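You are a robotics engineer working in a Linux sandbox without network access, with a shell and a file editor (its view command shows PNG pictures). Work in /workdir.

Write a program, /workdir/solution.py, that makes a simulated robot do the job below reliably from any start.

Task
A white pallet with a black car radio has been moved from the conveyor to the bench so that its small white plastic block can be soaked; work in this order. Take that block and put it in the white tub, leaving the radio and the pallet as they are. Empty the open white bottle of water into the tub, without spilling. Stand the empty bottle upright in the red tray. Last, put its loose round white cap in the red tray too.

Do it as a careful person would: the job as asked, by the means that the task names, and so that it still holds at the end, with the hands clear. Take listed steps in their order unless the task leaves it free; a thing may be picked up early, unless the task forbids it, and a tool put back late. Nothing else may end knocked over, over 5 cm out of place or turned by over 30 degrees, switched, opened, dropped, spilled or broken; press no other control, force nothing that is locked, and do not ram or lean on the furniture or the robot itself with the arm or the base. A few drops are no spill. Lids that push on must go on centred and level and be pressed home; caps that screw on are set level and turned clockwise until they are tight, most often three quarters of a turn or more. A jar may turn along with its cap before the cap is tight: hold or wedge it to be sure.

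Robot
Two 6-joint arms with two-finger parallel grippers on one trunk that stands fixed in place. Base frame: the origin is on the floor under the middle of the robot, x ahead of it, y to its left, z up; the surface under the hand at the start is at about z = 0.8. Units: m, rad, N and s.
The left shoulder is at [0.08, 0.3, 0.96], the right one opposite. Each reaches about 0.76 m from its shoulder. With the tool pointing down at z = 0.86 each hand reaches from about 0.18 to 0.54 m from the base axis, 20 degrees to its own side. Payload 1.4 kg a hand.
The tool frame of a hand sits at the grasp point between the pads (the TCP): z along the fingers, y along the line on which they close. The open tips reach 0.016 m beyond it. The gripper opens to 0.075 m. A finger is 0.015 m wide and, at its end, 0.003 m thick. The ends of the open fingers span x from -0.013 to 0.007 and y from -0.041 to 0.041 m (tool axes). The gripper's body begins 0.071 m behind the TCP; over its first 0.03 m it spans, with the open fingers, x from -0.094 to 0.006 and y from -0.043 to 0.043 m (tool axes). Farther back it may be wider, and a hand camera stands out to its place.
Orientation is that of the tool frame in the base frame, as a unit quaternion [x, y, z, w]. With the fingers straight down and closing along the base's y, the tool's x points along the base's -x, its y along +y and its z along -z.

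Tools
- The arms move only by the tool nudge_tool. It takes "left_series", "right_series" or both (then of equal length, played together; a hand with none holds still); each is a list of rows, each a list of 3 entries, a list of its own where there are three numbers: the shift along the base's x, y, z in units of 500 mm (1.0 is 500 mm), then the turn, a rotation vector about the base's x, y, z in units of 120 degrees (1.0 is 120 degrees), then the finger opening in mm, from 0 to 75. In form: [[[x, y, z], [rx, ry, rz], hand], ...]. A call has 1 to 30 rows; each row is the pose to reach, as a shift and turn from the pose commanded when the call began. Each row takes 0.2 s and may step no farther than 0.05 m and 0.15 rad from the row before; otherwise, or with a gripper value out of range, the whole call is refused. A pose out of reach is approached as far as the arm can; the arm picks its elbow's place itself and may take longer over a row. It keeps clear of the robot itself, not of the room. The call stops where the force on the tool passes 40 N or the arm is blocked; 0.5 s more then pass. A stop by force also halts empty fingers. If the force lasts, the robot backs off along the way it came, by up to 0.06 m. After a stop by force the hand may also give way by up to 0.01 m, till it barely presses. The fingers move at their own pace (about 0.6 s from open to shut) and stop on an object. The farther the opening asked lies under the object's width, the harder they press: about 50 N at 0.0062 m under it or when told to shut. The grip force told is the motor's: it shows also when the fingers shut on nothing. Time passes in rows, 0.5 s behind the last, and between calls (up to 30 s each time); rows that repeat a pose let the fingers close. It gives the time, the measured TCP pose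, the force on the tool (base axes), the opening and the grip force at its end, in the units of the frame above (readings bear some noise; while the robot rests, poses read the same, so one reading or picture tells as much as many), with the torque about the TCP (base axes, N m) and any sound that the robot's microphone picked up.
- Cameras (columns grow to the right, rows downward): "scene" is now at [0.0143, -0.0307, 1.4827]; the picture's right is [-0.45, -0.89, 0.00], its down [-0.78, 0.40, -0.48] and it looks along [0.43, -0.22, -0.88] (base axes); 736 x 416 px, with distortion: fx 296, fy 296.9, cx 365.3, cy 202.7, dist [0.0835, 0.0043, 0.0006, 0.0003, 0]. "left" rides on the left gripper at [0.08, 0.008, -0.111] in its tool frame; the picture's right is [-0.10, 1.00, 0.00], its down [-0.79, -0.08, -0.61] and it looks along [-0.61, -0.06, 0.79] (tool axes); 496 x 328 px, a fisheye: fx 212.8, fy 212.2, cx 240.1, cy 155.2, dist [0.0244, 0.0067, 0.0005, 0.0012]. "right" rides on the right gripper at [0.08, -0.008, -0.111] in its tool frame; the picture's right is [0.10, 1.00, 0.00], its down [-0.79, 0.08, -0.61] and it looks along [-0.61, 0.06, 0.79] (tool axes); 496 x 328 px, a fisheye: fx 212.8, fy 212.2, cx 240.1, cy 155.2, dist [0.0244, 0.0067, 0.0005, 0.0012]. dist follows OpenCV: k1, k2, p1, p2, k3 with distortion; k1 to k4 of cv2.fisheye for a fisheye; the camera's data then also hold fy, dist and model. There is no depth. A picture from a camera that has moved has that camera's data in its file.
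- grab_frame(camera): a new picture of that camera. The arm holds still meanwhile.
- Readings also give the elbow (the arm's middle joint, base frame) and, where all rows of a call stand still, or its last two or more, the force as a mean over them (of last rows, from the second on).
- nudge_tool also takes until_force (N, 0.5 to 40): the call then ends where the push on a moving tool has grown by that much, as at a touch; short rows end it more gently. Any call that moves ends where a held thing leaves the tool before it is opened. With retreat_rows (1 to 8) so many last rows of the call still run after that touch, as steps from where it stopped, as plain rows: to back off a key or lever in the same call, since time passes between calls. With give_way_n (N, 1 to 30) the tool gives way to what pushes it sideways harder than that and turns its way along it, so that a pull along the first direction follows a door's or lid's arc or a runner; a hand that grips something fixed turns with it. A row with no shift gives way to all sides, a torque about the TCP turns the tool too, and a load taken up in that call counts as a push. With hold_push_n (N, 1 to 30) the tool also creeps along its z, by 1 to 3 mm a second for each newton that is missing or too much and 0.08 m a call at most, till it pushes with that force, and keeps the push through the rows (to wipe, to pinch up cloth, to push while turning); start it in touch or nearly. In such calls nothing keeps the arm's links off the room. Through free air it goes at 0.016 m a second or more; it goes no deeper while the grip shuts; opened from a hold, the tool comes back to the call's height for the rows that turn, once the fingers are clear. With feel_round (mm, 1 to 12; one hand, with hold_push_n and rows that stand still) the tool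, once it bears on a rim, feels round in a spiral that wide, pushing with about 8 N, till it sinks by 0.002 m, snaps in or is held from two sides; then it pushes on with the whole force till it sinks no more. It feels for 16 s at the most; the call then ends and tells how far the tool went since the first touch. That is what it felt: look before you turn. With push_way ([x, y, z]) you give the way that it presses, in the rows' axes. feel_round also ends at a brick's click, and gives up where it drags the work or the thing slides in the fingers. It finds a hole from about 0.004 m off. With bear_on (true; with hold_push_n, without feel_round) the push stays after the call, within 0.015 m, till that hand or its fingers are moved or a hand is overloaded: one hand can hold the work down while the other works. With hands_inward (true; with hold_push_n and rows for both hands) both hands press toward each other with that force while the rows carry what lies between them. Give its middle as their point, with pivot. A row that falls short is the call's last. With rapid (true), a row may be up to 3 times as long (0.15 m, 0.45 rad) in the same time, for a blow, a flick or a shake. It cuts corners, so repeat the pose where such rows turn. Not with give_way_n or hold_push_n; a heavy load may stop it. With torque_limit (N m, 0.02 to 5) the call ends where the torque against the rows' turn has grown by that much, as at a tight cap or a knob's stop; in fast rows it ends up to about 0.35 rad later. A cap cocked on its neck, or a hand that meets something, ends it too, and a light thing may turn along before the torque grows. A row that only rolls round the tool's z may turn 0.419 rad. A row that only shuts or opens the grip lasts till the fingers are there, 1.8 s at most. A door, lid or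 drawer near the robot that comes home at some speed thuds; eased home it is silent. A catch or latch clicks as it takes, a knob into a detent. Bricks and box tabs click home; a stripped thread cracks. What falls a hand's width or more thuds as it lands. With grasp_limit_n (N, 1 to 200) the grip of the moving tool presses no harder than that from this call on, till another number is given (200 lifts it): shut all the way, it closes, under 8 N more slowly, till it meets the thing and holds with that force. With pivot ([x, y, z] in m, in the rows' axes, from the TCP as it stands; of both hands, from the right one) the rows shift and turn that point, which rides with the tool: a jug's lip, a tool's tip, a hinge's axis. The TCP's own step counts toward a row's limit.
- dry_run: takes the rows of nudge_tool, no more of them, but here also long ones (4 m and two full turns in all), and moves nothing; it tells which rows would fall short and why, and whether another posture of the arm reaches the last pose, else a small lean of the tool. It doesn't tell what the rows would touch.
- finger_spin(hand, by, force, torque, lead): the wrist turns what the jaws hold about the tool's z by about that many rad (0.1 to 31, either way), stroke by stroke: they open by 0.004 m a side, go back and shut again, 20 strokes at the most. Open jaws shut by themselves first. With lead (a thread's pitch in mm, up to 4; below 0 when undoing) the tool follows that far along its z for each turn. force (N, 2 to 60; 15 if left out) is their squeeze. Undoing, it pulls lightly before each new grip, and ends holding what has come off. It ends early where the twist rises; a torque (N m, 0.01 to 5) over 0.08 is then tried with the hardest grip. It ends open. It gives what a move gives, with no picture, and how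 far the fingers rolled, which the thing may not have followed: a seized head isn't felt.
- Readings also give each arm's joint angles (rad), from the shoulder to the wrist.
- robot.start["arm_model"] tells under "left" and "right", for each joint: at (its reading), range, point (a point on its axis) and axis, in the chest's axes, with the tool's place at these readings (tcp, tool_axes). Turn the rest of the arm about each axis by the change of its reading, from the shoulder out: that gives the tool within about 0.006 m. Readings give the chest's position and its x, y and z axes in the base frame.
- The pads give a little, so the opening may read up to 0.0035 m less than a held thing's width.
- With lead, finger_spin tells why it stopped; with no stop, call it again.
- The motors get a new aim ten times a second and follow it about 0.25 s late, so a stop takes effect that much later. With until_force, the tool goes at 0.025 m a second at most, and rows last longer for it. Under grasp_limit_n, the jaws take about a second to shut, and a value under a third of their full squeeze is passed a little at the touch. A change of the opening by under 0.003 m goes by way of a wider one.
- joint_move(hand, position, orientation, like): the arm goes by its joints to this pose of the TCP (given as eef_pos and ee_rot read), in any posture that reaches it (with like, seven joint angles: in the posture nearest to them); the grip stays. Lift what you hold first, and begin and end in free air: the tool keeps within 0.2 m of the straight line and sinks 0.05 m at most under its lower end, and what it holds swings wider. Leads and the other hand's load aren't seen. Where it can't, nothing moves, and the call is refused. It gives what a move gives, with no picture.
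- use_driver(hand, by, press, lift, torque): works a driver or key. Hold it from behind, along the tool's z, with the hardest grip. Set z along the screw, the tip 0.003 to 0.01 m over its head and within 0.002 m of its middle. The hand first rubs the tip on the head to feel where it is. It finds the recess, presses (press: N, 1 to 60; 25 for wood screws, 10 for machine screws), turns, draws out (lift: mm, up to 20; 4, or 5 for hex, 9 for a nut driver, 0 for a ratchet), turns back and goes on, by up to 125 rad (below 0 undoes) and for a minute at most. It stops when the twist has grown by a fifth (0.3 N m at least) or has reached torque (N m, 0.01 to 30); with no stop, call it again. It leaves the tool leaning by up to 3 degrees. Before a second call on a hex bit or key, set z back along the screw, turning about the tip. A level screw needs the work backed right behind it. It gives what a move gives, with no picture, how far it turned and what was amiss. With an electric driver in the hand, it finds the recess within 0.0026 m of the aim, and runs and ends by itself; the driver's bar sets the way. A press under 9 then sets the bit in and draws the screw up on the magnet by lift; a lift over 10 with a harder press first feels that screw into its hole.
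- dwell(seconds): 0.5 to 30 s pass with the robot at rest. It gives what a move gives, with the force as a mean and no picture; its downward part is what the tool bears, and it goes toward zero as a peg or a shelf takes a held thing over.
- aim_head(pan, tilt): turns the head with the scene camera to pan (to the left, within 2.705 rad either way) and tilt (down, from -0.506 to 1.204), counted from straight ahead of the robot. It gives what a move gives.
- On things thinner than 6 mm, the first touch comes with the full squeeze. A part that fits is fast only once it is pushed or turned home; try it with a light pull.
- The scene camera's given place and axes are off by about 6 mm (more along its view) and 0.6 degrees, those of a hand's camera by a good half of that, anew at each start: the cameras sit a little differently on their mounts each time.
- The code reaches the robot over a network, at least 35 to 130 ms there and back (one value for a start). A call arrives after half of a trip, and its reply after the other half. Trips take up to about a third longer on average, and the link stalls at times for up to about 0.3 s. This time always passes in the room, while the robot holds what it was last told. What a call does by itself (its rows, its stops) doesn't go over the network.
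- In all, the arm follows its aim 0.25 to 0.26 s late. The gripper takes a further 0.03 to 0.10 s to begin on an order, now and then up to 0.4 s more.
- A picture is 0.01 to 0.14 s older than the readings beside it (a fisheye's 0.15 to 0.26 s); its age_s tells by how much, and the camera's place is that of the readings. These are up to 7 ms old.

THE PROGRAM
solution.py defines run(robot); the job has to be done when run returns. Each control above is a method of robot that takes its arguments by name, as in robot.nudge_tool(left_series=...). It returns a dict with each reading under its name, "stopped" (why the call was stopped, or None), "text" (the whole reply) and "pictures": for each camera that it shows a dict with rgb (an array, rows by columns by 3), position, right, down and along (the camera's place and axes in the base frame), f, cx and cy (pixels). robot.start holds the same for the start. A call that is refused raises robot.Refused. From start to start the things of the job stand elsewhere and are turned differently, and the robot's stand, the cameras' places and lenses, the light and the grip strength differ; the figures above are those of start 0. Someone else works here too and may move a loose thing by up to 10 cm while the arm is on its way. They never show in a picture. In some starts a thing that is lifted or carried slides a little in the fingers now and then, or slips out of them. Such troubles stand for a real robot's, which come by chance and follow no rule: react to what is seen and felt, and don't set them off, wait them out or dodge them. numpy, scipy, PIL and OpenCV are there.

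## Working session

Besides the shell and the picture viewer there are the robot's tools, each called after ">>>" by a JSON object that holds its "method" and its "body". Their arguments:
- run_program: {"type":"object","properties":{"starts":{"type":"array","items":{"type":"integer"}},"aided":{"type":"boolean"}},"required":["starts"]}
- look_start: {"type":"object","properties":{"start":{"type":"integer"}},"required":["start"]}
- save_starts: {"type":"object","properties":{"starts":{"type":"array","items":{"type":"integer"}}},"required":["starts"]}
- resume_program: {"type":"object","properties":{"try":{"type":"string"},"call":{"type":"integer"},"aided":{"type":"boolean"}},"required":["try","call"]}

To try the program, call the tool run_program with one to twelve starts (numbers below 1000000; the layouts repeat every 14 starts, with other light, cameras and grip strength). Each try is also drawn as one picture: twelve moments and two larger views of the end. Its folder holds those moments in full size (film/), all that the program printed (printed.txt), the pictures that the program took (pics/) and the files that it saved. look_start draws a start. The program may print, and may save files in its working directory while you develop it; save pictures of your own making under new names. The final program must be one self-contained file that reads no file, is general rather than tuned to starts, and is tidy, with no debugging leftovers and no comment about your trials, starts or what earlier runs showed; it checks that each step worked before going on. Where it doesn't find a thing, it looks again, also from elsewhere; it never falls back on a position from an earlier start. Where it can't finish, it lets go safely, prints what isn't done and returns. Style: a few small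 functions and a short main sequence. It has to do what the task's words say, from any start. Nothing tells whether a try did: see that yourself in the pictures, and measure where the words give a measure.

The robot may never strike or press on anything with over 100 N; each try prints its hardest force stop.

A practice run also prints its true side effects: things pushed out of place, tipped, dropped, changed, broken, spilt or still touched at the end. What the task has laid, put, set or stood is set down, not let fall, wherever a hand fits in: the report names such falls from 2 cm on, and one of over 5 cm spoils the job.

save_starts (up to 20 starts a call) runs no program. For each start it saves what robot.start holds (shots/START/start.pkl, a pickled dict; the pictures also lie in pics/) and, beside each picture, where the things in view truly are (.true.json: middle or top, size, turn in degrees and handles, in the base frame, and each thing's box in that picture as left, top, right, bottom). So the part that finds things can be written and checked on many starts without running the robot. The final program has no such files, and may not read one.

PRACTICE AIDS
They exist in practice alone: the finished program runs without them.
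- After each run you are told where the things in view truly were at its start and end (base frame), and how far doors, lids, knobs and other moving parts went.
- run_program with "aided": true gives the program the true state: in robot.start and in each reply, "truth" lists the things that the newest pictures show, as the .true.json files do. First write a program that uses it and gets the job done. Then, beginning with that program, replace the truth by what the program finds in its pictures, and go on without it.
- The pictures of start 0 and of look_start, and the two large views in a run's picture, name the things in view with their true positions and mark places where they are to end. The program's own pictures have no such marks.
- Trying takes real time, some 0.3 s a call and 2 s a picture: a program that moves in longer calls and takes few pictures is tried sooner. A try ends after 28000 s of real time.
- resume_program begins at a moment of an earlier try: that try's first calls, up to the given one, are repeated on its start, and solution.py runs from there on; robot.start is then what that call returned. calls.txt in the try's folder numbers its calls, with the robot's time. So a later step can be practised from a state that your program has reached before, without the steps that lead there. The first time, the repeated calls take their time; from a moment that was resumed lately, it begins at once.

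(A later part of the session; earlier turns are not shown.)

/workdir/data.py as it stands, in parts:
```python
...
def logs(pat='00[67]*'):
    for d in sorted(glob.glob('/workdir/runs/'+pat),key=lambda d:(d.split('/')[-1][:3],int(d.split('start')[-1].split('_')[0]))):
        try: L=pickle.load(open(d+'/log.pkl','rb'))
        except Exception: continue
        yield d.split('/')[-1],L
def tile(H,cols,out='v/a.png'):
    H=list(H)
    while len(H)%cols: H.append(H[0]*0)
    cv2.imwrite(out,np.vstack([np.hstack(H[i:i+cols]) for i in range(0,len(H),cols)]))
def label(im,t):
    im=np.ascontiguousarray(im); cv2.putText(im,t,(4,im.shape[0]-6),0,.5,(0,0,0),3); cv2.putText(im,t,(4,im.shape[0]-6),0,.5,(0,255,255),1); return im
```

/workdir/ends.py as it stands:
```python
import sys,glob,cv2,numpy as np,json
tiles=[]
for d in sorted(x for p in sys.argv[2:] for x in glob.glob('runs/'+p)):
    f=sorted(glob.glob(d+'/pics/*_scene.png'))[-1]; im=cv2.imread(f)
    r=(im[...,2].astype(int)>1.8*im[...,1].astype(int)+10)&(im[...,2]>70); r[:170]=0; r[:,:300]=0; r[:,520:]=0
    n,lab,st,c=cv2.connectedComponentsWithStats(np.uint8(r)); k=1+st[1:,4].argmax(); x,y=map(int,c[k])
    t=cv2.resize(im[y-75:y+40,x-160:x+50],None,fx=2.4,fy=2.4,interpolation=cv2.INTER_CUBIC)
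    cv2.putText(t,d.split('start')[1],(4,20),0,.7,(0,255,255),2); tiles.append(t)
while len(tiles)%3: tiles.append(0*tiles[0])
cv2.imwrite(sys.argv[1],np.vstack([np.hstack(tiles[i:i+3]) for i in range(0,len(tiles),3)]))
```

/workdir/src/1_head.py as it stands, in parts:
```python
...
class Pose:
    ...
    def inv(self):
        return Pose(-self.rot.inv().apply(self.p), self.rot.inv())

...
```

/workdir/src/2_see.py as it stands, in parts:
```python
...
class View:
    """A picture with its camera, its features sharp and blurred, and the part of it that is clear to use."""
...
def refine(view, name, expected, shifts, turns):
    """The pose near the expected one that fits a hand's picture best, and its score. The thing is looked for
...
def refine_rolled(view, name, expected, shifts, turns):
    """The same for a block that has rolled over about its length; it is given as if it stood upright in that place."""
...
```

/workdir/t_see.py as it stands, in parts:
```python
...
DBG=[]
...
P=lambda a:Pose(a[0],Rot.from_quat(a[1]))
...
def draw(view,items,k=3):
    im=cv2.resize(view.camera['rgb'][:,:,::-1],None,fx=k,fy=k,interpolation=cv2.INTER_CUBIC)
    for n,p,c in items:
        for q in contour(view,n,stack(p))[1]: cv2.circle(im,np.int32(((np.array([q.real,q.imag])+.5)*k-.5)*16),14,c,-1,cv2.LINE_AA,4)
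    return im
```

```bash
cd /workdir && grep -nE "sight|TROUBLE|DROPPED|survey|take " runs/029_start200/debug.txt | cut -c1-260 | tail -60; echo; grep -nE "TROUBLE|DROPPED|reach|travel" runs/029_start213/debug.txt | cut -c1-200 | tail -50
```

```text
11:  [23.2] sight block 1.41 change [-11.9   6.2   0.2] offset [-11.9   6.2   0.2] twist [-1.6  1.1 -0.3]
12:  [25.8] sight block 1.41 change [ 0.3 -2.2 -0.7] offset [-11.6   4.   -0.5] twist [-2.   1.4  0.2]
14:  [28.6] sight block 0.54 change [ -6.  -13.2  -4.4] offset [-17.6  -9.2  -4.9] twist [-2.1  2.1 -0.2]
15:  [28.6] TROUBLE the block is not where it was
22:  [39.5] survey {'tub': (array([ 0.448, -0.093]), 86), 'bottle': (array([ 0.617, -0.107]), 2), 'tray': (array([ 0.43 , -0.256]), 8), 'cap': (array([0.389, 0.013]), 0), 'block': (array([0.405, 0.19 ]), -1)} shade -0.03807509
23:  [39.5] take block left merit 0.025 heading -1 lean 36
25:  [53.1] sight block 1.46 change [-10.2   3.4   0.7] offset [-10.2   3.4   0.2] twist [-2.3  1.7  1.4]
26:  [55.5] sight block 1.47 change [-0.934 -0.188  0.455] offset [-11.1   3.3   0.7] twist [-2.   1.7  1.6]
27:  [58.2] sight block 1.42 change [ 0.042  1.056 -1.428] offset [-11.1   4.3  -0.8] twist [-1.7  1.1  1.3]
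31:  [70.0] TROUBLE the block is not in the fingers
40:  [80.3] survey {'tub': (array([ 0.448, -0.093]), 87), 'bottle': (array([ 0.617, -0.107]), -10), 'tray': (array([ 0.43 , -0.256]), 8), 'cap': (array([0.389, 0.013]), 0), 'block': (array([0.447, 0.14 ]), -4)} shade -0.03463788
41:  [80.3] DROPPED block True [0.459, 0.137, 0.809] 0 -94.0
42:  [80.3] take block left merit 0.018 heading -4 lean 45
44:  [94.2] sight block 1.29 change [-3.6  3.2  2.5] offset [-3.6  3.2  1.7] twist [-1.4  7.3  1.7]
45:  [97.1] sight block 1.21 change [-10.3   0.2  -2.3] offset [-13.8   3.4  -0.6] twist [-1.5  2.7  1.4]
46:  [99.6] sight block 1.39 change [ 0.076  0.788 -0.712] offset [-13.7   4.2  -1.3] twist [-1.7  2.1  1. ]
51:  [111.7] TROUBLE the block is not in the fingers
58:  [121.0] survey {'tub': (array([ 0.448, -0.093]), 87), 'bottle': (array([ 0.617, -0.107]), -9), 'tray': (array([ 0.43 , -0.256]), 8), 'cap': (array([0.389, 0.013]), 0), 'block': (array([0.421, 0.143]), -1)} shade -0.0385451
59:  [121.0] DROPPED block True [0.44, 0.142, 0.813] 90 -91.0
60:  [121.0] take block left merit 0.026 heading -1 lean 36
69:  [134.8] sight block 0.96 change [-21.5   3.5 -10.4] offset [-21.5   3.5 -11.7] twist [-2.4 -5.2  1.1]
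77:  [144.0] sight block 1.12 change [-6.9 -1.7  2.2] offset [-28.5   1.8  -9.5] twist [-1.9 -6.9  1.3]
85:  [153.0] sight block 0.96 change [-4.3  2.3 14.2] offset [-32.8   4.    4.7] twist [-1.6 -5.7  1.5]
93:  [162.3] sight block 0.97 change [-9.7  1.9  5.7] offset [-42.5   6.   10.4] twist [-1.6 -7.8  1.8]
101:  [171.4] sight block 0.96 change [-2.7  0.4  0.6] offset [-45.1   6.4  11. ] twist [ -1.8 -10.5   1.3]
102:  [171.4] TROUBLE the block is not where it was
109:  [188.5] survey {'tub': (array([ 0.448, -0.093]), 86), 'bottle': (array([ 0.617, -0.107]), 2), 'tray': (array([ 0.43 , -0.256]), 8), 'cap': (array([0.389, 0.013]), -1), 'block': (array([0.421, 0.143]), -1)} shade -0.04116704
110:  [188.5] take block left merit 0.027 heading -1 lean 36
119:  [202.9] sight block 0.91 change [-32.1   2.8 -22.8] offset [-32.1   2.8 -12.4] twist [ -1.9 -10.7   0.8]
127:  [212.0] sight block 0.95 change [-4.   1.1  2.1] offset [-36.1   3.9 -10.2] twist [ -1.3 -12.2   0.5]
135:  [221.8] sight block 1.15 change [ 6.1 -1.3  7.6] offset [-30.    2.6  -2.6] twist [ -1.7 -11.3   0.7]
143:  [230.9] sight block 1.11 change [-2.   0.3  1.5] offset [-32.    2.9  -1.1] twist [ -2.2 -13.9   0.7]
147:  [249.8] TROUBLE the block is not in the fingers
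154:  [259.1] survey {'tub': (array([ 0.448, -0.093]), 87), 'bottle': (array([ 0.617, -0.107]), 14), 'tray': (array([ 0.43 , -0.256]), 8), 'cap': (array([0.389, 0.013]), -11), 'block': (array([0.405, 0.15 ]), -21)} shade -0.03929429
155:  [259.1] DROPPED block True [0.416, 0.148, 0.809] 180 -119.0
156:  [259.1] take block left merit 0.027 heading -21 lean 36
158:  [273.3] sight block 1.39 change [-40.6  13.3 -20.1] offset [-40.6  13.3 -21.3] twist [ -0.4 -18.4  -4.9]
159:  [273.3] TROUBLE the block is not where it was
166:  [283.1] survey {'tub': (array([ 0.448, -0.093]), 86), 'bottle': (array([ 0.617, -0.107]), 2), 'tray': (array([ 0.43 , -0.256]), 8), 'cap': (array([0.389, 0.013]), 0), 'block': (array([0.408, 0.152]), -29)} shade -0.038652
167:  [283.1] take block left merit 0.027 heading -29 lean 36
169:  [297.0] sight block 1.43 change [-35.2  19.7 -19.9] offset [-35.2  19.7 -21. ] twist [ -2.4 -18.5  -0.3]
170:  [297.0] TROUBLE the block is not where it was
177:  [306.7] survey {'tub': (array([ 0.448, -0.093]), 86), 'bottle': (array([ 0.617, -0.107]), 2), 'tray': (array([ 0.43 , -0.256]), 8), 'cap': (array([0.389, 0.013]), 0), 'block': (array([0.408, 0.152]), -29)} shade -0.03745684
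178:  [306.7] take block left merit 0.027 heading -29 lean 36
180:  [320.2] sight block 1.43 change [-36.6  21.5 -20.9] offset [-36.6  21.5 -22.1] twist [ -2.2 -19.4   0.7]
181:  [320.2] TROUBLE the block is not where it was
188:  [329.7] survey {'tub': (array([ 0.448, -0.093]), 86), 'bottle': (array([ 0.617, -0.107]), 11), 'tray': (array([ 0.43 , -0.256]), 8), 'cap': (array([0.389, 0.013]), 11), 'block': (array([0.408, 0.152]), -30)} shade -0.03817726
189:  [329.7] take block left merit 0.027 heading -30 lean 36
191:  [343.0] sight block 1.44 change [-35.8  19.4 -20.7] offset [-35.8  19.4 -21.8] twist [ -2.8 -19.1   0.7]
192:  [343.0] TROUBLE the block is not where it was
199:  [352.6] survey {'tub': (array([ 0.448, -0.093]), 87), 'bottle': (array([ 0.617, -0.107]), 1), 'tray': (array([ 0.43 , -0.256]), 8), 'cap': (array([0.389, 0.013]), 0), 'block': (array([0.408, 0.152]), -29)} shade -0.03768924
200:  [352.6] take block left merit 0.027 heading -29 lean 36
202:  [365.8] sight block 1.42 change [-36.3  19.6 -20.1] offset [-36.3  19.6 -21.3] twist [ -3.  -18.6  -0.3]
203:  [365.8] TROUBLE the block is not where it was
210:  [375.6] survey {'tub': (array([ 0.448, -0.093]), 87), 'bottle': (array([ 0.616, -0.107]), 12), 'tray': (array([ 0.43 , -0.256]), 8), 'cap': (array([0.389, 0.013]), 0), 'block': (array([0.404, 0.15 ]), -21)} shade -0.03677292
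211:  [375.6] take block left merit 0.027 heading -21 lean 36
213:  [388.3] sight block 1.37 change [-39.5  14.8 -21.8] offset [-39.5  14.8 -22.9] twist [  0.2 -19.1  -5.2]
214:  [388.3] TROUBLE the block is not where it was
221:  [397.9] survey {'tub': (array([ 0.448, -0.093]), 86), 'bottle': (array([ 0.617, -0.107]), 3), 'tray': (array([ 0.43 , -0.256]), 8), 'cap': (array([0.389, 0.013]), 0), 'block': (array([0.408, 0.152]), -29)} shade -0.03585653
222:  [397.9] DROPPED block False [0.416, 0.148, 0.809] 180 -119.0

178:  [211.8] nudge_tool ["right hand out of reach, approached as far as the arm can: row 1 (row 1: the arm can't take that pose from this posture; short by 0.01 m and 0.0 rad)"]
179:  [211.8] reach [ -2.   -1.5 -77.6]
180:  [212.5] nudge_tool ["right hand out of reach, approached as far as the arm can: row 1 (row 1: the arm can't take that pose from this posture; short by 0.012 m and 0.0 rad)"]
181:  [212.5] reach [ -2.3  -2.8 -77. ]
182:  [213.3] nudge_tool ["right hand out of reach, approached as far as the arm can: row 1 (row 1: the arm can't take that pose from this posture; short by 0.009 m and 0.0 rad)"]
183:  [213.3] reach [ -2.7  -3.4 -74.5]
184:  [213.3] TROUBLE the right hand does not get to its place
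192:  [214.3] travel [0.05  0.036 0.036] [0.383 0.382 0.979]
201:  [233.5] TROUBLE the block is not where it was
202:  [244.8] travel [0.04 0.04 0.05] [0.359 0.39  1.006]
203:  [254.1] nudge_tool ["right hand out of reach, approached as far as the arm can: row 1 (row 1: the arm can't take that pose from this posture; short by 0.013 m and 0.0 rad)"]
204:  [254.1] reach [ -0.3  -0.3 -80.1]
205:  [254.8] nudge_tool ["right hand out of reach, approached as far as the arm can: row 1 (row 1: the arm can't take that pose from this posture; short by 0.01 m and 0.0 rad)"]
206:  [254.8] reach [ -0.3  -0.5 -78.3]
207:  [255.5] nudge_tool ["right hand out of reach, approached as far as the arm can: row 1 (row 1: the arm can't take that pose from this posture; short by 0.012 m and 0.0 rad)"]
208:  [255.5] reach [ -0.8  -1.8 -78.1]
209:  [256.3] nudge_tool ["right hand out of reach, approached as far as the arm can: row 1 (row 1: the arm can't take that pose from this posture; short by 0.012 m and 0.0 rad)"]
210:  [256.3] reach [ -1.7  -2.9 -74.5]
211:  [256.3] TROUBLE the right hand does not get to its place
212:  [258.2] nudge_tool ["right hand out of reach, approached as far as the arm can: row 1 (row 1: the arm can't take that pose from this posture; short by 0.013 m and 0.0 rad)"]
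213:  [258.2] reach [  0.   -0.2 -77.8]
214:  [259.0] nudge_tool ["right hand out of reach, approached as far as the arm can: row 1 (row 1: the arm can't take that pose from this posture; short by 0.01 m and 0.0 rad)"]
215:  [259.0] reach [ -0.9  -1.2 -74.2]
216:  [259.7] nudge_tool ["right hand out of reach, approached as far as the arm can: row 1 (row 1: the arm can't take that pose from this posture; short by 0.013 m and 0.0 rad)"]
217:  [259.7] reach [ -1.5  -1.5 -72.9]
218:  [260.5] nudge_tool ["right hand out of reach, approached as far as the arm can: row 1 (row 1: the arm can't take that pose from this posture; short by 0.012 m and 0.0 rad)"]
219:  [260.5] reach [ -2.   -2.5 -70.6]
220:  [260.5] TROUBLE the right hand does not get to its place
228:  [261.5] travel [0.05  0.043 0.043] [0.382 0.376 0.976]
237:  [279.4] TROUBLE the block is not where it was
238:  [290.8] travel [0.048 0.048 0.05 ] [0.374 0.391 1.007]
239:  [298.6] nudge_tool ["right hand out of reach, approached as far as the arm can: row 1 (row 1: the arm can't take that pose from this posture; short by 0.011 m and 0.0 rad)"]
240:  [298.6] reach [ -0.9  -1.5 -80.8]
241:  [299.4] nudge_tool ["right hand out of reach, approached as far as the arm can: row 1 (row 1: the arm can't take that pose from this posture; short by 0.014 m and 0.0 rad)"]
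242:  [299.4] reach [ -1.3  -2.1 -80.8]
243:  [300.1] nudge_tool ["right hand out of reach, approached as far as the arm can: row 1 (row 1: the arm can't take that pose from this posture; short by 0.008 m and 0.0 rad)"]
244:  [300.1] reach [ -3.4  -3.5 -74.7]
245:  [300.9] nudge_tool ["right hand out of reach, approached as far as the arm can: row 1 (row 1: the arm can't take that pose from this posture; short by 0.014 m and 0.0 rad)"]
246:  [300.9] reach [ -5.   -6.4 -70.3]
247:  [300.9] TROUBLE the right hand does not get to its place
248:  [302.8] nudge_tool ["right hand out of reach, approached as far as the arm can: row 1 (row 1: the arm can't take that pose from this posture; short by 0.01 m and 0.0 rad)"]
249:  [302.8] reach [  0.3  -0.3 -79. ]
250:  [303.6] nudge_tool ["right hand out of reach, approached as far as the arm can: row 1 (row 1: the arm can't take that pose from this posture; short by 0.012 m and 0.0 rad)"]
251:  [303.6] reach [  0.4  -0.3 -74.5]
252:  [304.4] nudge_tool ["right hand out of reach, approached as far as the arm can: row 1 (row 1: the arm can't take that pose from this posture; short by 0.012 m and 0.0 rad)"]
253:  [304.4] reach [ -0.4  -1.  -75. ]
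254:  [305.1] nudge_tool ["right hand out of reach, approached as far as the arm can: row 1 (row 1: the arm can't take that pose from this posture; short by 0.012 m and 0.0 rad)"]
255:  [305.1] reach [ -0.6  -1.4 -75. ]
256:  [305.1] TROUBLE the right hand does not get to its place
267:  [318.8] DROPPED block False [0.472, 0.169, 0.807] 45 80.0
```

```bash
cd /workdir && python3 ends.py v/x.png '027*'
```

```text
(no output)
```

```bash
cd /workdir && cat src/9_debug.py data.py t_off.py t_roll.py; ls runs/029_start200 | head -30; sed -n 60,103p runs/029_start200/debug.txt | cut -c1-200
```

```text
import pickle
np.set_printoptions(precision=3,suppress=True,linewidth=200)
RAD={}; LOG=[]; RAW={}; CLOCK=[0]
NAMES={'small white edge block':'block','sponge tub':'tub','rinse water bottle':'bottle','lid':'cap','reject tray':'tray'}
DBG=open('debug.txt','w')
def debug(*a): print('  [%.1f]'%CLOCK[0],*[x.round(1) if isinstance(x,np.ndarray) and abs(x).max()>1.5 else x for x in a],file=DBG,flush=True)
def mouth_error(scene,arm):
    if 'bottle' not in RAW: return None
    b=arm.pose()*arm.grip; t=RAW['bottle']
    e=np.subtract(t['centre'],RAW['tub']['centre'])+.02*UP-(b.points([[0,0,.074]])[0]-scene.things['tub'].p)
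    w=b.axis(2)*[1,1,0]; w/=np.linalg.norm(w)
    return np.r_[e@w*1000,e@np.cross(UP,w)*1000,e[2]*1000,t['tilt']-(180-b.lean())].round(),t['tilt']
def pk(p): return None if p is None else (p.p,p.rot.as_quat())
def log(tag,pic,arm=None,name=None,expected=None,seen=None,score=None):
    if pic is None: return
    clear=None
    if isinstance(pic,View): clear=pic.clear>0; pic={**pic.camera,'position':pic.position,'right':pic.axes[:,0],'down':pic.axes[:,1],'along':pic.axes[:,2]}
    LOG.append(dict(tag=tag,pic=pic,clear=clear,score=score,name=name,clock=CLOCK[0],expected=pk(expected),seen=pk(seen),truth=dict(RAW),side=arm and arm.side,hand=arm and pk(arm.pose()),reading=arm and pk(arm.reading()),width=arm and arm.width(),held=arm and arm.held,grip=arm and pk(arm.grip)))
class Spy:
    def __init__(s,robot): s.robot=robot; s.start=robot.start; s.Refused=robot.Refused; s.note(robot.start)
    def note(s,r):
        CLOCK[0]=r.get('clock',CLOCK[0])
        for t in r.get('truth',[]):
            if t['name'] in('radio power key','radio volume knob'):
                old=RAD.setdefault(t['name'],t['centre'])
                if np.linalg.norm(np.subtract(old,t['centre']))>.0016: debug('TRUTH','radio',old,'->',t['centre'],0); RAD[t['name']]=t['centre']
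            if t['name'] in NAMES and 'centre' in t:
                n=NAMES[t['name']]; old=RAW.get(n); RAW[n]=t
                if old and np.linalg.norm(np.subtract(old['centre'],t['centre']))>.004 and t['foot_top_z'][0]<.81 and old['foot_top_z'][0]<.81: debug('TRUTH',n,old['centre'],'->',t['centre'],t['tilt'])
    def __getattr__(s,k):
        def call(**kw):
            r=getattr(s.robot,k)(**kw); s.note(r); CALLS[0]+=1
            extra=[l for l in r['text'].split('\n') if not l.startswith(('clock','left_','right_','chest','head','taken','stops so far','left joints','right joints'))]
            if extra and k!='dry_run': debug(k,extra)
            return r
        return call
CALLS=[0]; STATES={}; RESUME=None
def keep(scene,arms):
    enc=lambda v:('pose',pk(v)) if isinstance(v,Pose) else ('raw',v)
    STATES[CALLS[0]]=pickle.dumps([{k:v for k,v in vars(scene).items() if k not in('things','clutter')}]+[{k:enc(v) for k,v in vars(a).items() if k not in('robot','scene','reply')} for a in arms])
    pickle.dump(STATES,open('states.pkl','wb')); return CALLS[0]
def restore(scene,arms):
    if RESUME:
        s,*rest=pickle.loads(RESUME); vars(scene).update(s)
        for a,d in zip(arms,rest): vars(a).update({k:Pose(v[0],Rot.from_quat(v[1])) if t=='pose' else v for k,(t,v) in d.items()})
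_run=run
def run(robot):
    try: _run(Spy(robot))
    finally: pickle.dump(LOG,open('log.pkl','wb'))
import pickle,glob,numpy as np,cv2
def logs(pat='00[67]*'):
    for d in sorted(glob.glob('/workdir/runs/'+pat),key=lambda d:(d.split('/')[-1][:3],int(d.split('start')[-1].split('_')[0]))):
        try: L=pickle.load(open(d+'/log.pkl','rb'))
        except Exception: continue
        yield d.split('/')[-1],L
def tile(H,cols,out='v/a.png'):
    H=list(H)
    while len(H)%cols: H.append(H[0]*0)
    cv2.imwrite(out,np.vstack([np.hstack(H[i:i+cols]) for i in range(0,len(H),cols)]))
def label(im,t):
    im=np.ascontiguousarray(im); cv2.putText(im,t,(4,im.shape[0]-6),0,.5,(0,0,0),3); cv2.putText(im,t,(4,im.shape[0]-6),0,.5,(0,255,255),1); return im
exec(open('t_see.py').read())
R={}; MV=[]
for n,L in [x for p in ('01[12349]*','020*','028*') for x in logs(p)]:
    prev=None; last={}
    for l in L:
        first=prev!=(l['tag'],l.get('name')); prev=(l['tag'],l.get('name'))
        if l['tag']=='survey': last={k:np.array(t['centre']) for k,t in l['truth'].items()}
        if l['tag']=='sight' and l.get('score') is not None and l['name'] in l['truth'] and l['name'] in last:
            moved=np.linalg.norm((l['truth'][l['name']]['centre']-last[l['name']])[:2])
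            if moved>.008:
                if first: MV.append((n,l['name'],round(1000*moved)))
                continue
            if l['score']<THINGS[l['name']].near_match or n.startswith('028'): continue
            h=P(l['expected'])*P(l['seen']).inv()*P(l['hand']); o=(h.p-l['reading'][0])*1000; c=(h.p-l['hand'][0])*1000
            R.setdefault((l['name'],first),[]).append((np.hypot(*o[:2]),abs(o[2]),np.linalg.norm(c),n))
for k,v in sorted(R.items()):
    A=np.array([r[:3] for r in v]); print(k,len(v),'offset xy',np.percentile(A[:,0],[50,80,90,95,100]).round(),'z',np.percentile(A[:,1],[50,95,100]).round(),'change',np.percentile(A[:,2],[50,80,90,95,100]).round(),v[A[:,0].argmax()][3])
print(MV)
exec(open('t_see.py').read())
from util import loadpic
import glob
exp=Pose([.46,.127,.8],turn(12.))
for f in sorted(glob.glob('runs/027_start126/pics/0[3-9]*t.png')):
  for span in (.1,.04):
    v=View(loadpic(f)); t=time.time(); DBG.clear(); u=refine(v,'block',exp,[span,span,.02],[6,6,7])[0]
    s,seen=refine_rolled(v,'block',exp,[span,span,.02],[6,6,7]); print(f[-13:],'%.2f %.2f'%(u,s),(seen.p-exp.p)*1000,(exp.rot.inv()*seen.rot).as_rotvec(degrees=True).round(),'%.1f s'%(time.time()-t),[float(d[2]) for d in DBG])
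calls.txt
debug.txt
film
film.png
log.pkl
pics
printed.txt
solution.py
  [121.0] take block left merit 0.026 heading -1 lean 36
  [121.0] travel [0.05  0.049 0.05 ] [0.353 0.325 0.967]
  [134.8] upright 0.73 [ 46.3 -13.3  13.3]
  [134.8] rest 45 0.96 [10.4 -4.5  4.1]
  [134.8] rest 45 0.77 [20.4 -4.9 -1.8]
  [134.8] rest -90 0.92 [ 0.  -1.2 11.7]
  [134.8] rest -90 0.76 [15.5 -4.8 -7.5]
  [134.8] rest 180 0.82 [19.6 -5.2 -1.2]
  [134.8] rest 180 0.82 [18.9 -5.1 -0.7]
  [134.8] sight block 0.96 change [-21.5   3.5 -10.4] offset [-21.5   3.5 -11.7] twist [-2.4 -5.2  1.1]
  [144.0] upright 0.74 [ -2.9   2.7 -11.1]
  [144.0] rest 45 0.94 [-0.5  1.9 -1. ]
  [144.0] rest 45 0.55 [ 2.2  2.1 -5.8]
  [144.0] rest -90 1.12 [ 3.7  2.5 -3.3]
  [144.0] rest -90 0.86 [ 4.5  2.5 -4. ]
  [144.0] rest 180 0.77 [0.  2.5 4.2]
  [144.0] rest 180 0.77 [0.4 2.5 3.9]
  [144.0] sight block 1.12 change [-6.9 -1.7  2.2] offset [-28.5   1.8  -9.5] twist [-1.9 -6.9  1.3]
  [153.0] upright 0.62 [ 1.8 -0.8 -6.9]
  [153.0] rest 45 0.92 [-5.3 -0.9 -4.1]
  [153.0] rest 45 0.63 [-1.  -0.5 -3.9]
  [153.0] rest -90 0.96 [  5.7  -2.1 -13.7]
  [153.0] rest -90 0.69 [-1.2 -0.6 -7.9]
  [153.0] rest 180 0.84 [-0.4 -0.7 -4.8]
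  [153.0] rest 180 0.84 [-0.5 -0.7 -4.7]
  [153.0] sight block 0.96 change [-4.3  2.3 14.2] offset [-32.8   4.    4.7] twist [-1.6 -5.7  1.5]
  [162.3] upright 0.7 [-3.3  1.   4.5]
  [162.3] rest 45 0.85 [-7.   1.4  6.4]
  [162.3] rest 45 0.67 [1.7 2.9 2.3]
  [162.3] rest -90 0.97 [ 7.5 -1.9 -6.5]
  [162.3] rest -90 0.73 [ 9.3  4.2 -7.4]
  [162.3] rest 180 0.84 [-4.6  1.5  5.3]
  [162.3] rest 180 0.84 [-4.7  1.4  5.3]
  [162.3] sight block 0.97 change [-9.7  1.9  5.7] offset [-42.5   6.   10.4] twist [-1.6 -7.8  1.8]
  [171.4] upright 0.72 [-11.5   3.5   8.9]
  [171.4] rest 45 0.83 [-16.7   3.2  12.5]
  [171.4] rest 45 0.7 [7.2 8.2 0.9]
  [171.4] rest -90 0.96 [ 0.4 -0.5 -1.6]
  [171.4] rest -90 0.8 [ 5.8  7.2 -4.5]
  [171.4] rest 180 0.85 [-12.    3.6   9.1]
  [171.4] rest 180 0.85 [-12.1   3.6   9.2]
  [171.4] sight block 0.96 change [-2.7  0.4  0.6] offset [-45.1   6.4  11. ] twist [ -1.8 -10.5   1.3]
  [171.4] TROUBLE the block is not where it was
  [183.2] travel [0.05  0.049 0.049] [0.345 0.366 0.989]
```

View /workdir/v/x.png

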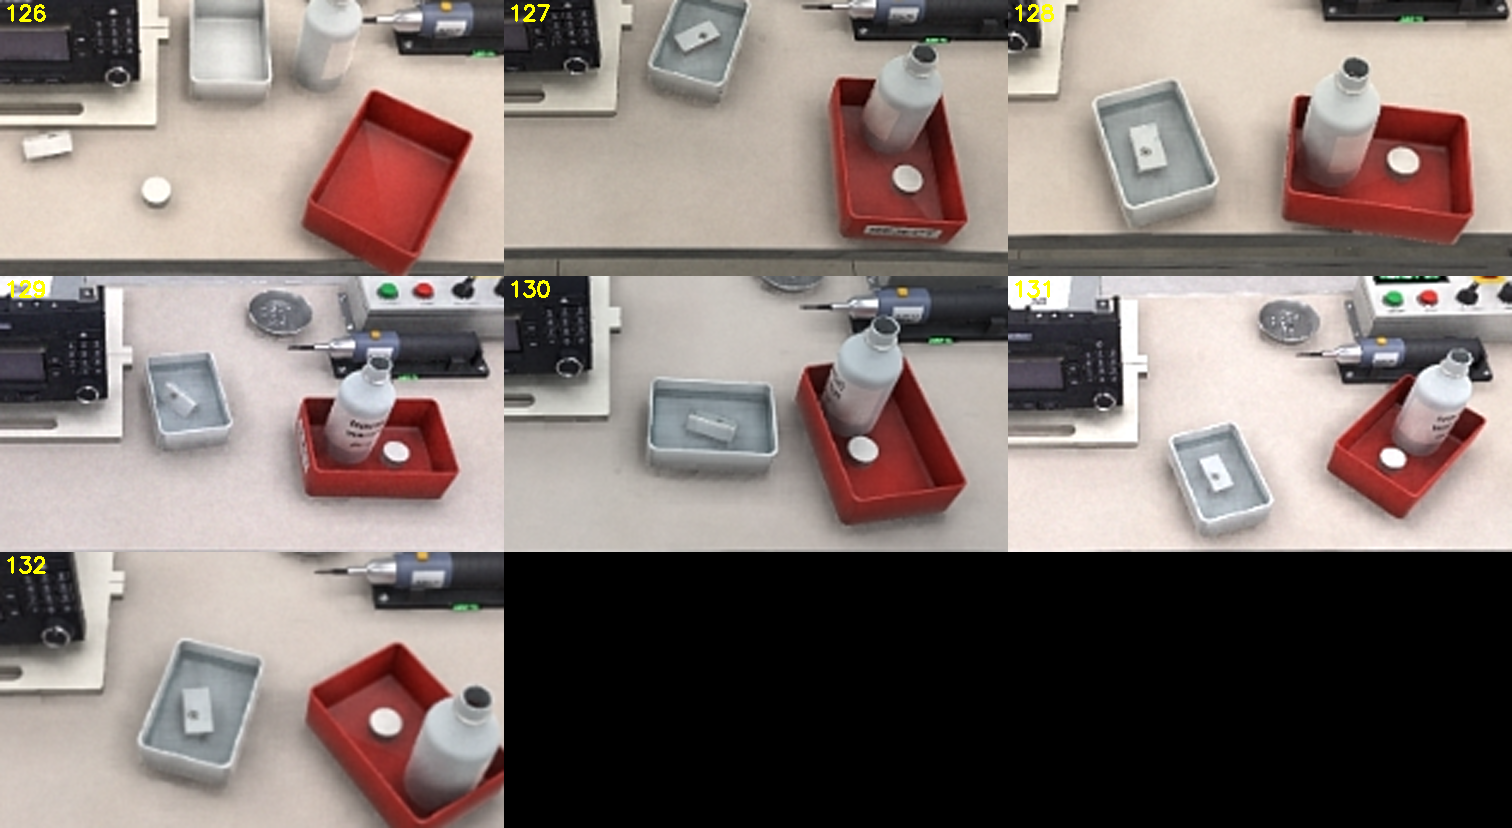

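```bash
cd /workdir && cat t_see.py && cat > t_tw.py <<'EOF'
exec(open('t_see.py').read())
for n,L in logs('029_start200'):
    for l in L:
        if l['tag']!='sight' or l['name']!='block' or l['clock']<125: continue
        hand,reading,exp=P(l['hand']),P(l['reading']),P(l['expected'])
        v=View(l['pic'],reading*hand.inv()); v.clear=np.float32(l['clear'])
        t=l['truth']['block']; c=np.array(t['centre'])
        s,seen=refine(v,'block',exp,[.04,.04,.02],[6,6,7])
        DBG.clear(); s2,seen2=refine_rolled(v,'block',exp,[.04,.04,.02],[6,6,7])
        out=[]
        for sc,se in ((s,seen),(s2,seen2)):
            h=exp*se.inv()*reading
            out.append('%.2f off %s tw %s'%(sc,((h.p-reading.p)*1000).round(),(reading.rot.inv()*h.rot).as_rotvec(degrees=True).round()))
        print('%.0f'%l['clock'],'tilt',t['tilt'],'map-true',((exp.p-c)[:2]*1000).round(),'|',' | '.join(out),[float(d[2]) for d in DBG])
EOF
OMP_NUM_THREADS=1 python3 t_tw.py
```

```text
import sys,time; sys.path.insert(0,'/workdir')
from data import *
DBG=[]
def debug(*a): DBG.append(a)
def log(*a,**k): pass
exec(open('src/1_head.py').read()); exec(open('src/2_see.py').read())
np.set_printoptions(precision=2,suppress=True,linewidth=200)
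P=lambda a:Pose(a[0],Rot.from_quat(a[1]))
def tpose(n,t):
    z=t['centre'][2]-(.007 if t['tilt']>30 else SIZE[n][2]/2)
    return Pose([*t['centre'][:2],z],turn(t['yaw']+(90 if n in('tray','block') else 0)))
def stack(p): return Pose(p.p[None],Rot.concatenate([p.rot]))
def draw(view,items,k=3):
    im=cv2.resize(view.camera['rgb'][:,:,::-1],None,fx=k,fy=k,interpolation=cv2.INTER_CUBIC)
    for n,p,c in items:
        for q in contour(view,n,stack(p))[1]: cv2.circle(im,np.int32(((np.array([q.real,q.imag])+.5)*k-.5)*16),14,c,-1,cv2.LINE_AA,4)
    return im
135 tilt 90 map-true [-19.   1.] | 0.72 off [-38.   9.   5.] tw [-1. -2.  1.] | 0.98 off [-22.   4. -11.] tw [-2. -5.  1.] [0.98, 0.72, 0.94, 0.75, 0.88, 0.88]
144 tilt 90 map-true [-19.   1.] | 0.77 off [-16.   4.   3.] tw [-1. -2.  1.] | 1.14 off [-10.   4.  -5.] tw [-0.  3.  2.] [0.81, 0.94, 1.14, 0.84, 0.79, 0.79]
153 tilt 90 map-true [-19.   1.] | 0.72 off [-25.   3.   0.] tw [-1.  0.  1.] | 0.96 off [-20.   4.   0.] tw [-0.  1.  2.] [0.81, 0.73, 0.96, 0.65, 0.82, 0.82]
162 tilt 90 map-true [-19.   1.] | 0.64 off [-30.   3.   1.] tw [-2. -4.  1.] | 1.05 off [  3.  -1. -21.] tw [-1.  2.  2.] [0.82, 0.74, 1.05, 0.64, 0.76, 0.77]
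171 tilt 90 map-true [-19.   1.] | 0.65 off [-23.   3.   2.] tw [0. 1. 2.] | 1.15 off [  0.   2. -19.] tw [-4.  4.  0.] [0.91, 0.75, 1.15, 0.84, 0.8, 0.8]
203 tilt 90 map-true [-19.   1.] | 0.84 off [-28.   3.  -1.] tw [-2. -1. -0.] | 1.00 off [-19.   3.   0.] tw [-2.  1.  1.] [0.92, 0.81, 1.0, 0.67, 0.88, 0.88]
212 tilt 90 map-true [-19.   1.] | 0.85 off [-5.  3. -6.] tw [-2.  1.  0.] | 0.92 off [-20.   9.  -8.] tw [ 4. -2.  2.] [0.92, 0.8, 0.9, 0.65, 0.63, 0.63]
222 tilt 90 map-true [-19.   1.] | 0.77 off [-1.  2. -9.] tw [-3.  3. -1.] | 1.11 off [-16.   3.  -2.] tw [-1.  3.  1.] [0.89, 0.87, 1.11, 0.8, 0.72, 0.72]
231 tilt 90 map-true [-19.   1.] | 0.71 off [-6.  3. -1.] tw [-2.  2.  0.] | 1.08 off [ 10.  -2. -30.] tw [-2. -2.  1.] [0.88, 0.8, 1.08, 0.71, 0.8, 0.8]
273 tilt 180 map-true [-11.   2.] | 1.11 off [-16.  10.  -3.] tw [ 2. -2. -4.] | 1.29 off [-16.  12.  -7.] tw [ 4. -3. -4.] [1.01, 1.29, 0.81, 1.04, 1.08, 1.08]
297 tilt 180 map-true [-8.  4.] | 1.13 off [-13.   7.  -2.] tw [-3. -1. -1.] | 1.26 off [-13.  15.  -7.] tw [ 1. -4.  0.] [1.03, 1.26, 0.7, 1.08, 1.1, 1.1]
320 tilt 180 map-true [-8.  4.] | 1.10 off [-11.  12.  -3.] tw [ 0. -2.  1.] | 1.42 off [-14.  14.  -6.] tw [ 1. -3.  1.] [1.08, 1.42, 0.8, 1.09, 1.12, 1.12]
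343 tilt 180 map-true [-8.  4.] | 1.15 off [-11.  10.  -1.] tw [-1. -1.  1.] | 1.31 off [-15.  11.  -5.] tw [-1. -3.  1.] [1.05, 1.31, 0.76, 1.1, 1.13, 1.13]
366 tilt 180 map-true [-8.  4.] | 1.13 off [-12.  11.  -2.] tw [-1. -1. -0.] | 1.25 off [-15.  13.  -6.] tw [-1. -3.  1.] [1.11, 1.25, 0.75, 1.1, 1.12, 1.12]
388 tilt 180 map-true [-12.   2.] | 1.13 off [-15.   9.  -2.] tw [ 1. -2. -5.] | 1.21 off [-14.  14.  -6.] tw [ 4. -3. -4.] [1.04, 1.21, 0.73, 1.05, 1.1, 1.1]
```

```bash
cd /workdir && cat > t_tw2.py <<'EOF'
exec(open('t_see.py').read())
import sys
for n,L in logs(sys.argv[1]):
    for l in L:
        if l['tag']!='sight' or l['name']!='block': continue
        hand,reading,exp=P(l['hand']),P(l['reading']),P(l['expected'])
        v=View(l['pic'],reading*hand.inv()); v.clear=np.float32(l['clear'])
        t=l['truth']['block']; c=np.array(t['centre']); mt=np.r_[(exp.p-c)[:2],0]
        if np.linalg.norm(mt)>.04 or l['clock']>330: continue
        out=[]
        s,seen=refine(v,'block',exp,[.04,.04,.02],[6,6,7]); opts=[(s,seen)]
        if t['tilt']>20:
            opts+=[refine_rolled(v,'block',exp,[.04,.04,z],tr) for z,tr in ((.02,[6,6,7]),(.006,[3,1.5,7]))]
        for sc,se in opts:
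            h=exp*se.inv()*reading
            out.append('%.2f err %s tw %s'%(sc,((h.p-reading.p-mt)*1000).round(),(reading.rot.inv()*h.rot).as_rotvec(degrees=True).round()))
        print(n[-9:],'%.0f'%l['clock'],'tilt',t['tilt'],'|',' | '.join(out),flush=True)
EOF
(OMP_NUM_THREADS=1 timeout 560 python3 t_tw2.py '029*' > /tmp/a.txt &  OMP_NUM_THREADS=1 timeout 560 python3 t_tw2.py '028*' > /tmp/b.txt; wait); cat /tmp/a.txt /tmp/b.txt
```

```text
_start200 23 tilt 0 | 1.40 err [-2.  3.  0.] tw [-1.  1. -0.]
_start200 26 tilt 0 | 1.40 err [-1.  1. -1.] tw [-2.  1.  0.]
_start200 53 tilt 0 | 1.44 err [-0.  3. -0.] tw [-1.  1.  2.]
_start200 56 tilt 0 | 1.46 err [-1.  2. -1.] tw [-1.  1.  1.]
_start200 58 tilt 0 | 1.42 err [-1.  2. -1.] tw [-1.  1.  2.]
_start200 94 tilt 0 | 1.26 err [8. 3. 1.] tw [0. 7. 2.]
_start200 97 tilt 0 | 1.37 err [-3.  1. -2.] tw [-1.  0.  1.]
_start200 100 tilt 0 | 1.37 err [-2.  2. -2.] tw [-2.  1.  1.]
_start200 135 tilt 90 | 0.72 err [-19.   8.   5.] tw [-1. -2.  1.] | 0.98 err [ -2.   4. -11.] tw [-2. -5.  1.] | 0.91 err [ 17.   1. -16.] tw [-1. -1.  1.]
_start200 144 tilt 90 | 0.77 err [4. 3. 3.] tw [-1. -2.  1.] | 1.14 err [10.  3. -5.] tw [-0.  3.  2.] | 0.97 err [ 19.  -2. -19.] tw [-1.  0.  1.]
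_start200 153 tilt 90 | 0.72 err [-6.  2.  0.] tw [-1.  0.  1.] | 0.96 err [-1.  3.  0.] tw [-0.  1.  2.] | 0.83 err [ 27.  -5. -27.] tw [-2. -0.  1.]
_start200 162 tilt 90 | 0.64 err [-10.   2.   1.] tw [-2. -4.  1.] | 1.05 err [ 22.  -2. -21.] tw [-1.  2.  2.] | 1.01 err [ 21.  -2. -21.] tw [-2.  1.  1.]
_start200 171 tilt 90 | 0.65 err [-4.  2.  2.] tw [0. 1. 2.] | 1.15 err [ 20.   2. -19.] tw [-4.  4.  0.] | 1.13 err [ 20.   0. -19.] tw [-2. -0.  2.]
_start200 203 tilt 90 | 0.84 err [-9.  2. -1.] tw [-2. -1. -0.] | 1.00 err [1. 2. 0.] tw [-2.  1.  1.] | 0.86 err [-6.  5. -0.] tw [-1. -0.  1.]
_start200 212 tilt 90 | 0.85 err [14.  2. -6.] tw [-2.  1.  0.] | 0.92 err [-1.  9. -8.] tw [ 4. -2.  2.] | 0.82 err [ 14.  -1. -23.] tw [-1. -1.  1.]
_start200 222 tilt 90 | 0.77 err [18.  1. -9.] tw [-3.  3. -1.] | 1.11 err [ 3.  2. -2.] tw [-1.  3.  1.] | 0.81 err [ 14.  -2. -13.] tw [-1. -0.  1.]
_start200 231 tilt 90 | 0.71 err [14.  3. -1.] tw [-2.  2.  0.] | 1.08 err [ 29.  -3. -30.] tw [-2. -2.  1.] | 0.92 err [ 28.  -2. -30.] tw [-3. -1.  0.]
_start200 273 tilt 180 | 1.11 err [-5.  8. -3.] tw [ 2. -2. -4.] | 1.29 err [-4. 11. -7.] tw [ 4. -3. -4.] | 1.20 err [-0.  6. -7.] tw [ 2. -0. -5.]
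_start200 297 tilt 180 | 1.13 err [-6.  3. -2.] tw [-3. -1. -1.] | 1.26 err [-5. 11. -7.] tw [ 1. -4.  0.] | 1.19 err [ 0.  6. -7.] tw [ 1. -0. -0.]
_start200 320 tilt 180 | 1.10 err [-3.  8. -3.] tw [ 0. -2.  1.] | 1.42 err [-6. 10. -6.] tw [ 1. -3.  1.] | 1.34 err [-1.  6. -6.] tw [ 0. -0.  0.]
_start213 23 tilt 0 | 1.07 err [-6.  4.  1.] tw [ 0. -1. -2.]
_start213 26 tilt 0 | 1.10 err [-8.  0.  4.] tw [-0.  5. -2.]
_start213 64 tilt 0 | 1.09 err [-3.  9.  5.] tw [-1.  0.  1.]
_start213 67 tilt 0 | 1.11 err [-10.   9.   6.] tw [-1. -0.  1.]
_start213 69 tilt 0 | 1.15 err [-10.   8.   8.] tw [-1. -1.  1.]
_start213 234 tilt 45 | 0.44 err [ 5. -9.  4.] tw [-2.  1. -2.] | 0.46 err [  3. -13.  -9.] tw [-1. -3.  1.] | 0.45 err [  8. -11.  -1.] tw [-0. -0. -3.]
_start213 279 tilt 45 | 0.41 err [ 3. -7.  3.] tw [-0.  1. -2.] | 0.48 err [-11. -14.   1.] tw [1. 0. 1.] | 0.47 err [-12. -14.   1.] tw [ 0. -0.  0.]
_start200 24 tilt 0 | 1.41 err [-1.  3. -0.] tw [-0.  1. -0.]
_start200 26 tilt 0 | 1.37 err [-2.  2. -0.] tw [-1.  1.  0.]
_start200 29 tilt 0 | 1.38 err [-2.  1. -2.] tw [-2.  0. -0.]
_start200 64 tilt 45 | 0.76 err [-21.   2. -16.] tw [ -1. -12.   2.] | 1.25 err [5. 7. 3.] tw [0. 6. 1.] | 0.89 err [ 11.   8. -16.] tw [ 0.  0. -0.]
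_start200 74 tilt 45 | 1.08 err [ -8.   5. -12.] tw [ 2. -8.  1.] | 1.11 err [-10.   4. -10.] tw [-0. -7.  0.] | 0.96 err [-21.   2.  -1.] tw [ 1. -0.  1.]
_start205 144 tilt 90 | 0.57 err [-10.   3.   7.] tw [ 1. -2. -2.] | 1.04 err [-0.  3.  6.] tw [ 1.  0. -4.] | 1.00 err [2. 6. 4.] tw [ 2.  0. -3.]
_start205 153 tilt 90 | 0.57 err [-16.  -3. -21.] tw [-2. -1. -4.] | 1.06 err [-4.  1.  6.] tw [ 0. -1. -3.] | 1.01 err [2. 3. 4.] tw [ 2. -0. -3.]
_start205 162 tilt 90 | 0.89 err [14. 49.  3.] tw [-1. -2. -4.] | 1.39 err [-6.  0.  6.] tw [ 0. -1. -4.] | 1.26 err [-3.  2.  5.] tw [ 1. -0. -3.]
```

```bash
cd /workdir && cat > t_x.py <<'EOF'
exec(open('t_see.py').read())
H=[]
for n,L in logs('029_start213'):
    for l in L:
        if l['tag']=='sight' and l['clock']>200:
            v=View(l['pic']); H.append(label(draw(v,[('block',P(l['expected']),(0,0,255)),('block',P(l['seen']),(0,255,0))],k=1.5),'%s %.0f %.2f'%(l['side'],l['clock'],l['score'])))
tile(H[:2],2)
EOF
python3 t_x.py
```

```text
(no output)
```

View /workdir/v/a.png

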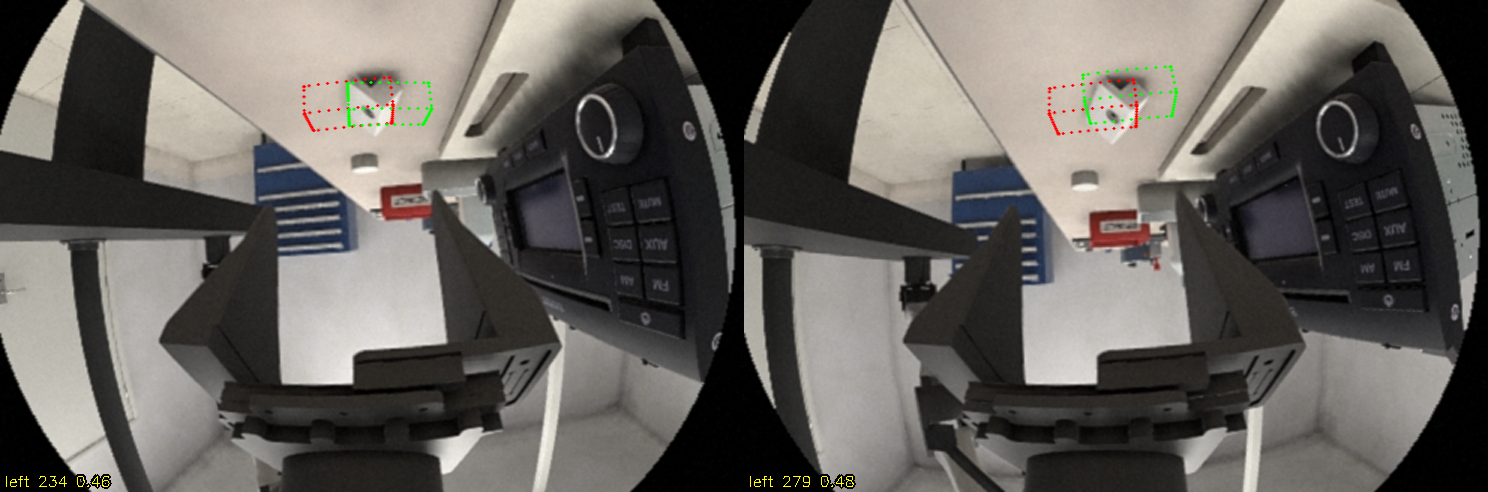

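```bash
cd /workdir && grep -nE "search block|survey|take " runs/029_start213/debug.txt | cut -c1-250 | tail -22; cat > t_x.py <<'EOF'
exec(open('t_see.py').read())
H=[]
for n,L in logs('029_start213'):
    for l in L:
        if l['tag']=='survey' and 205<l['clock']<265:
            H.append(label(l['pic']['rgb'][:,:,::-1].copy(),'%.0f'%l['clock']))
print(len(H)); tile([h for h in H if h.shape==H[0].shape][:2],2)
EOF
python3 t_x.py
```

```text
205:  [254.8] nudge_tool ["right hand out of reach, approached as far as the arm can: row 1 (row 1: the arm can't take that pose from this posture; short by 0.01 m and 0.0 rad)"]
207:  [255.5] nudge_tool ["right hand out of reach, approached as far as the arm can: row 1 (row 1: the arm can't take that pose from this posture; short by 0.012 m and 0.0 rad)"]
209:  [256.3] nudge_tool ["right hand out of reach, approached as far as the arm can: row 1 (row 1: the arm can't take that pose from this posture; short by 0.012 m and 0.0 rad)"]
212:  [258.2] nudge_tool ["right hand out of reach, approached as far as the arm can: row 1 (row 1: the arm can't take that pose from this posture; short by 0.013 m and 0.0 rad)"]
214:  [259.0] nudge_tool ["right hand out of reach, approached as far as the arm can: row 1 (row 1: the arm can't take that pose from this posture; short by 0.01 m and 0.0 rad)"]
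216:  [259.7] nudge_tool ["right hand out of reach, approached as far as the arm can: row 1 (row 1: the arm can't take that pose from this posture; short by 0.013 m and 0.0 rad)"]
218:  [260.5] nudge_tool ["right hand out of reach, approached as far as the arm can: row 1 (row 1: the arm can't take that pose from this posture; short by 0.012 m and 0.0 rad)"]
225:  [261.5] search block 0.89 [ 0.5  0.2 95.9]
226:  [261.5] survey {'tub': (array([ 0.471, -0.193]), 51), 'bottle': (array([ 0.619, -0.204]), -2), 'tray': (array([ 0.503, -0.283]), 89), 'cap': (array([0.45 , 0.011]), 5), 'block': (array([0.461, 0.179]), 96)} shade -0.18801658
227:  [261.5] take block left merit 0.004 heading -84 lean 42
239:  [298.6] nudge_tool ["right hand out of reach, approached as far as the arm can: row 1 (row 1: the arm can't take that pose from this posture; short by 0.011 m and 0.0 rad)"]
241:  [299.4] nudge_tool ["right hand out of reach, approached as far as the arm can: row 1 (row 1: the arm can't take that pose from this posture; short by 0.014 m and 0.0 rad)"]
243:  [300.1] nudge_tool ["right hand out of reach, approached as far as the arm can: row 1 (row 1: the arm can't take that pose from this posture; short by 0.008 m and 0.0 rad)"]
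245:  [300.9] nudge_tool ["right hand out of reach, approached as far as the arm can: row 1 (row 1: the arm can't take that pose from this posture; short by 0.014 m and 0.0 rad)"]
248:  [302.8] nudge_tool ["right hand out of reach, approached as far as the arm can: row 1 (row 1: the arm can't take that pose from this posture; short by 0.01 m and 0.0 rad)"]
250:  [303.6] nudge_tool ["right hand out of reach, approached as far as the arm can: row 1 (row 1: the arm can't take that pose from this posture; short by 0.012 m and 0.0 rad)"]
252:  [304.4] nudge_tool ["right hand out of reach, approached as far as the arm can: row 1 (row 1: the arm can't take that pose from this posture; short by 0.012 m and 0.0 rad)"]
254:  [305.1] nudge_tool ["right hand out of reach, approached as far as the arm can: row 1 (row 1: the arm can't take that pose from this posture; short by 0.012 m and 0.0 rad)"]
261:  [306.2] search block 0.81 [  0.5   0.2 105.2]
262:  [306.2] survey {'tub': (array([ 0.473, -0.22 ]), 50), 'bottle': (array([ 0.619, -0.205]), -2), 'cap': (array([0.449, 0.011]), 4), 'block': (array([0.463, 0.174]), 105)} shade -0.1919248
264:  [317.0] survey {'tub': (array([ 0.473, -0.22 ]), 50), 'bottle': (array([ 0.619, -0.205]), -2), 'cap': (array([0.449, 0.011]), 4), 'block': (array([0.463, 0.174]), 105)} shade -0.1919248
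266:  [318.8] survey {'tub': (array([ 0.473, -0.22 ]), 50), 'bottle': (array([ 0.619, -0.205]), -2), 'cap': (array([0.449, 0.011]), 4), 'block': (array([0.463, 0.174]), 105), 'tray': (array([ 0.504, -0.285]), 91)} shade -0.1919248
2
```

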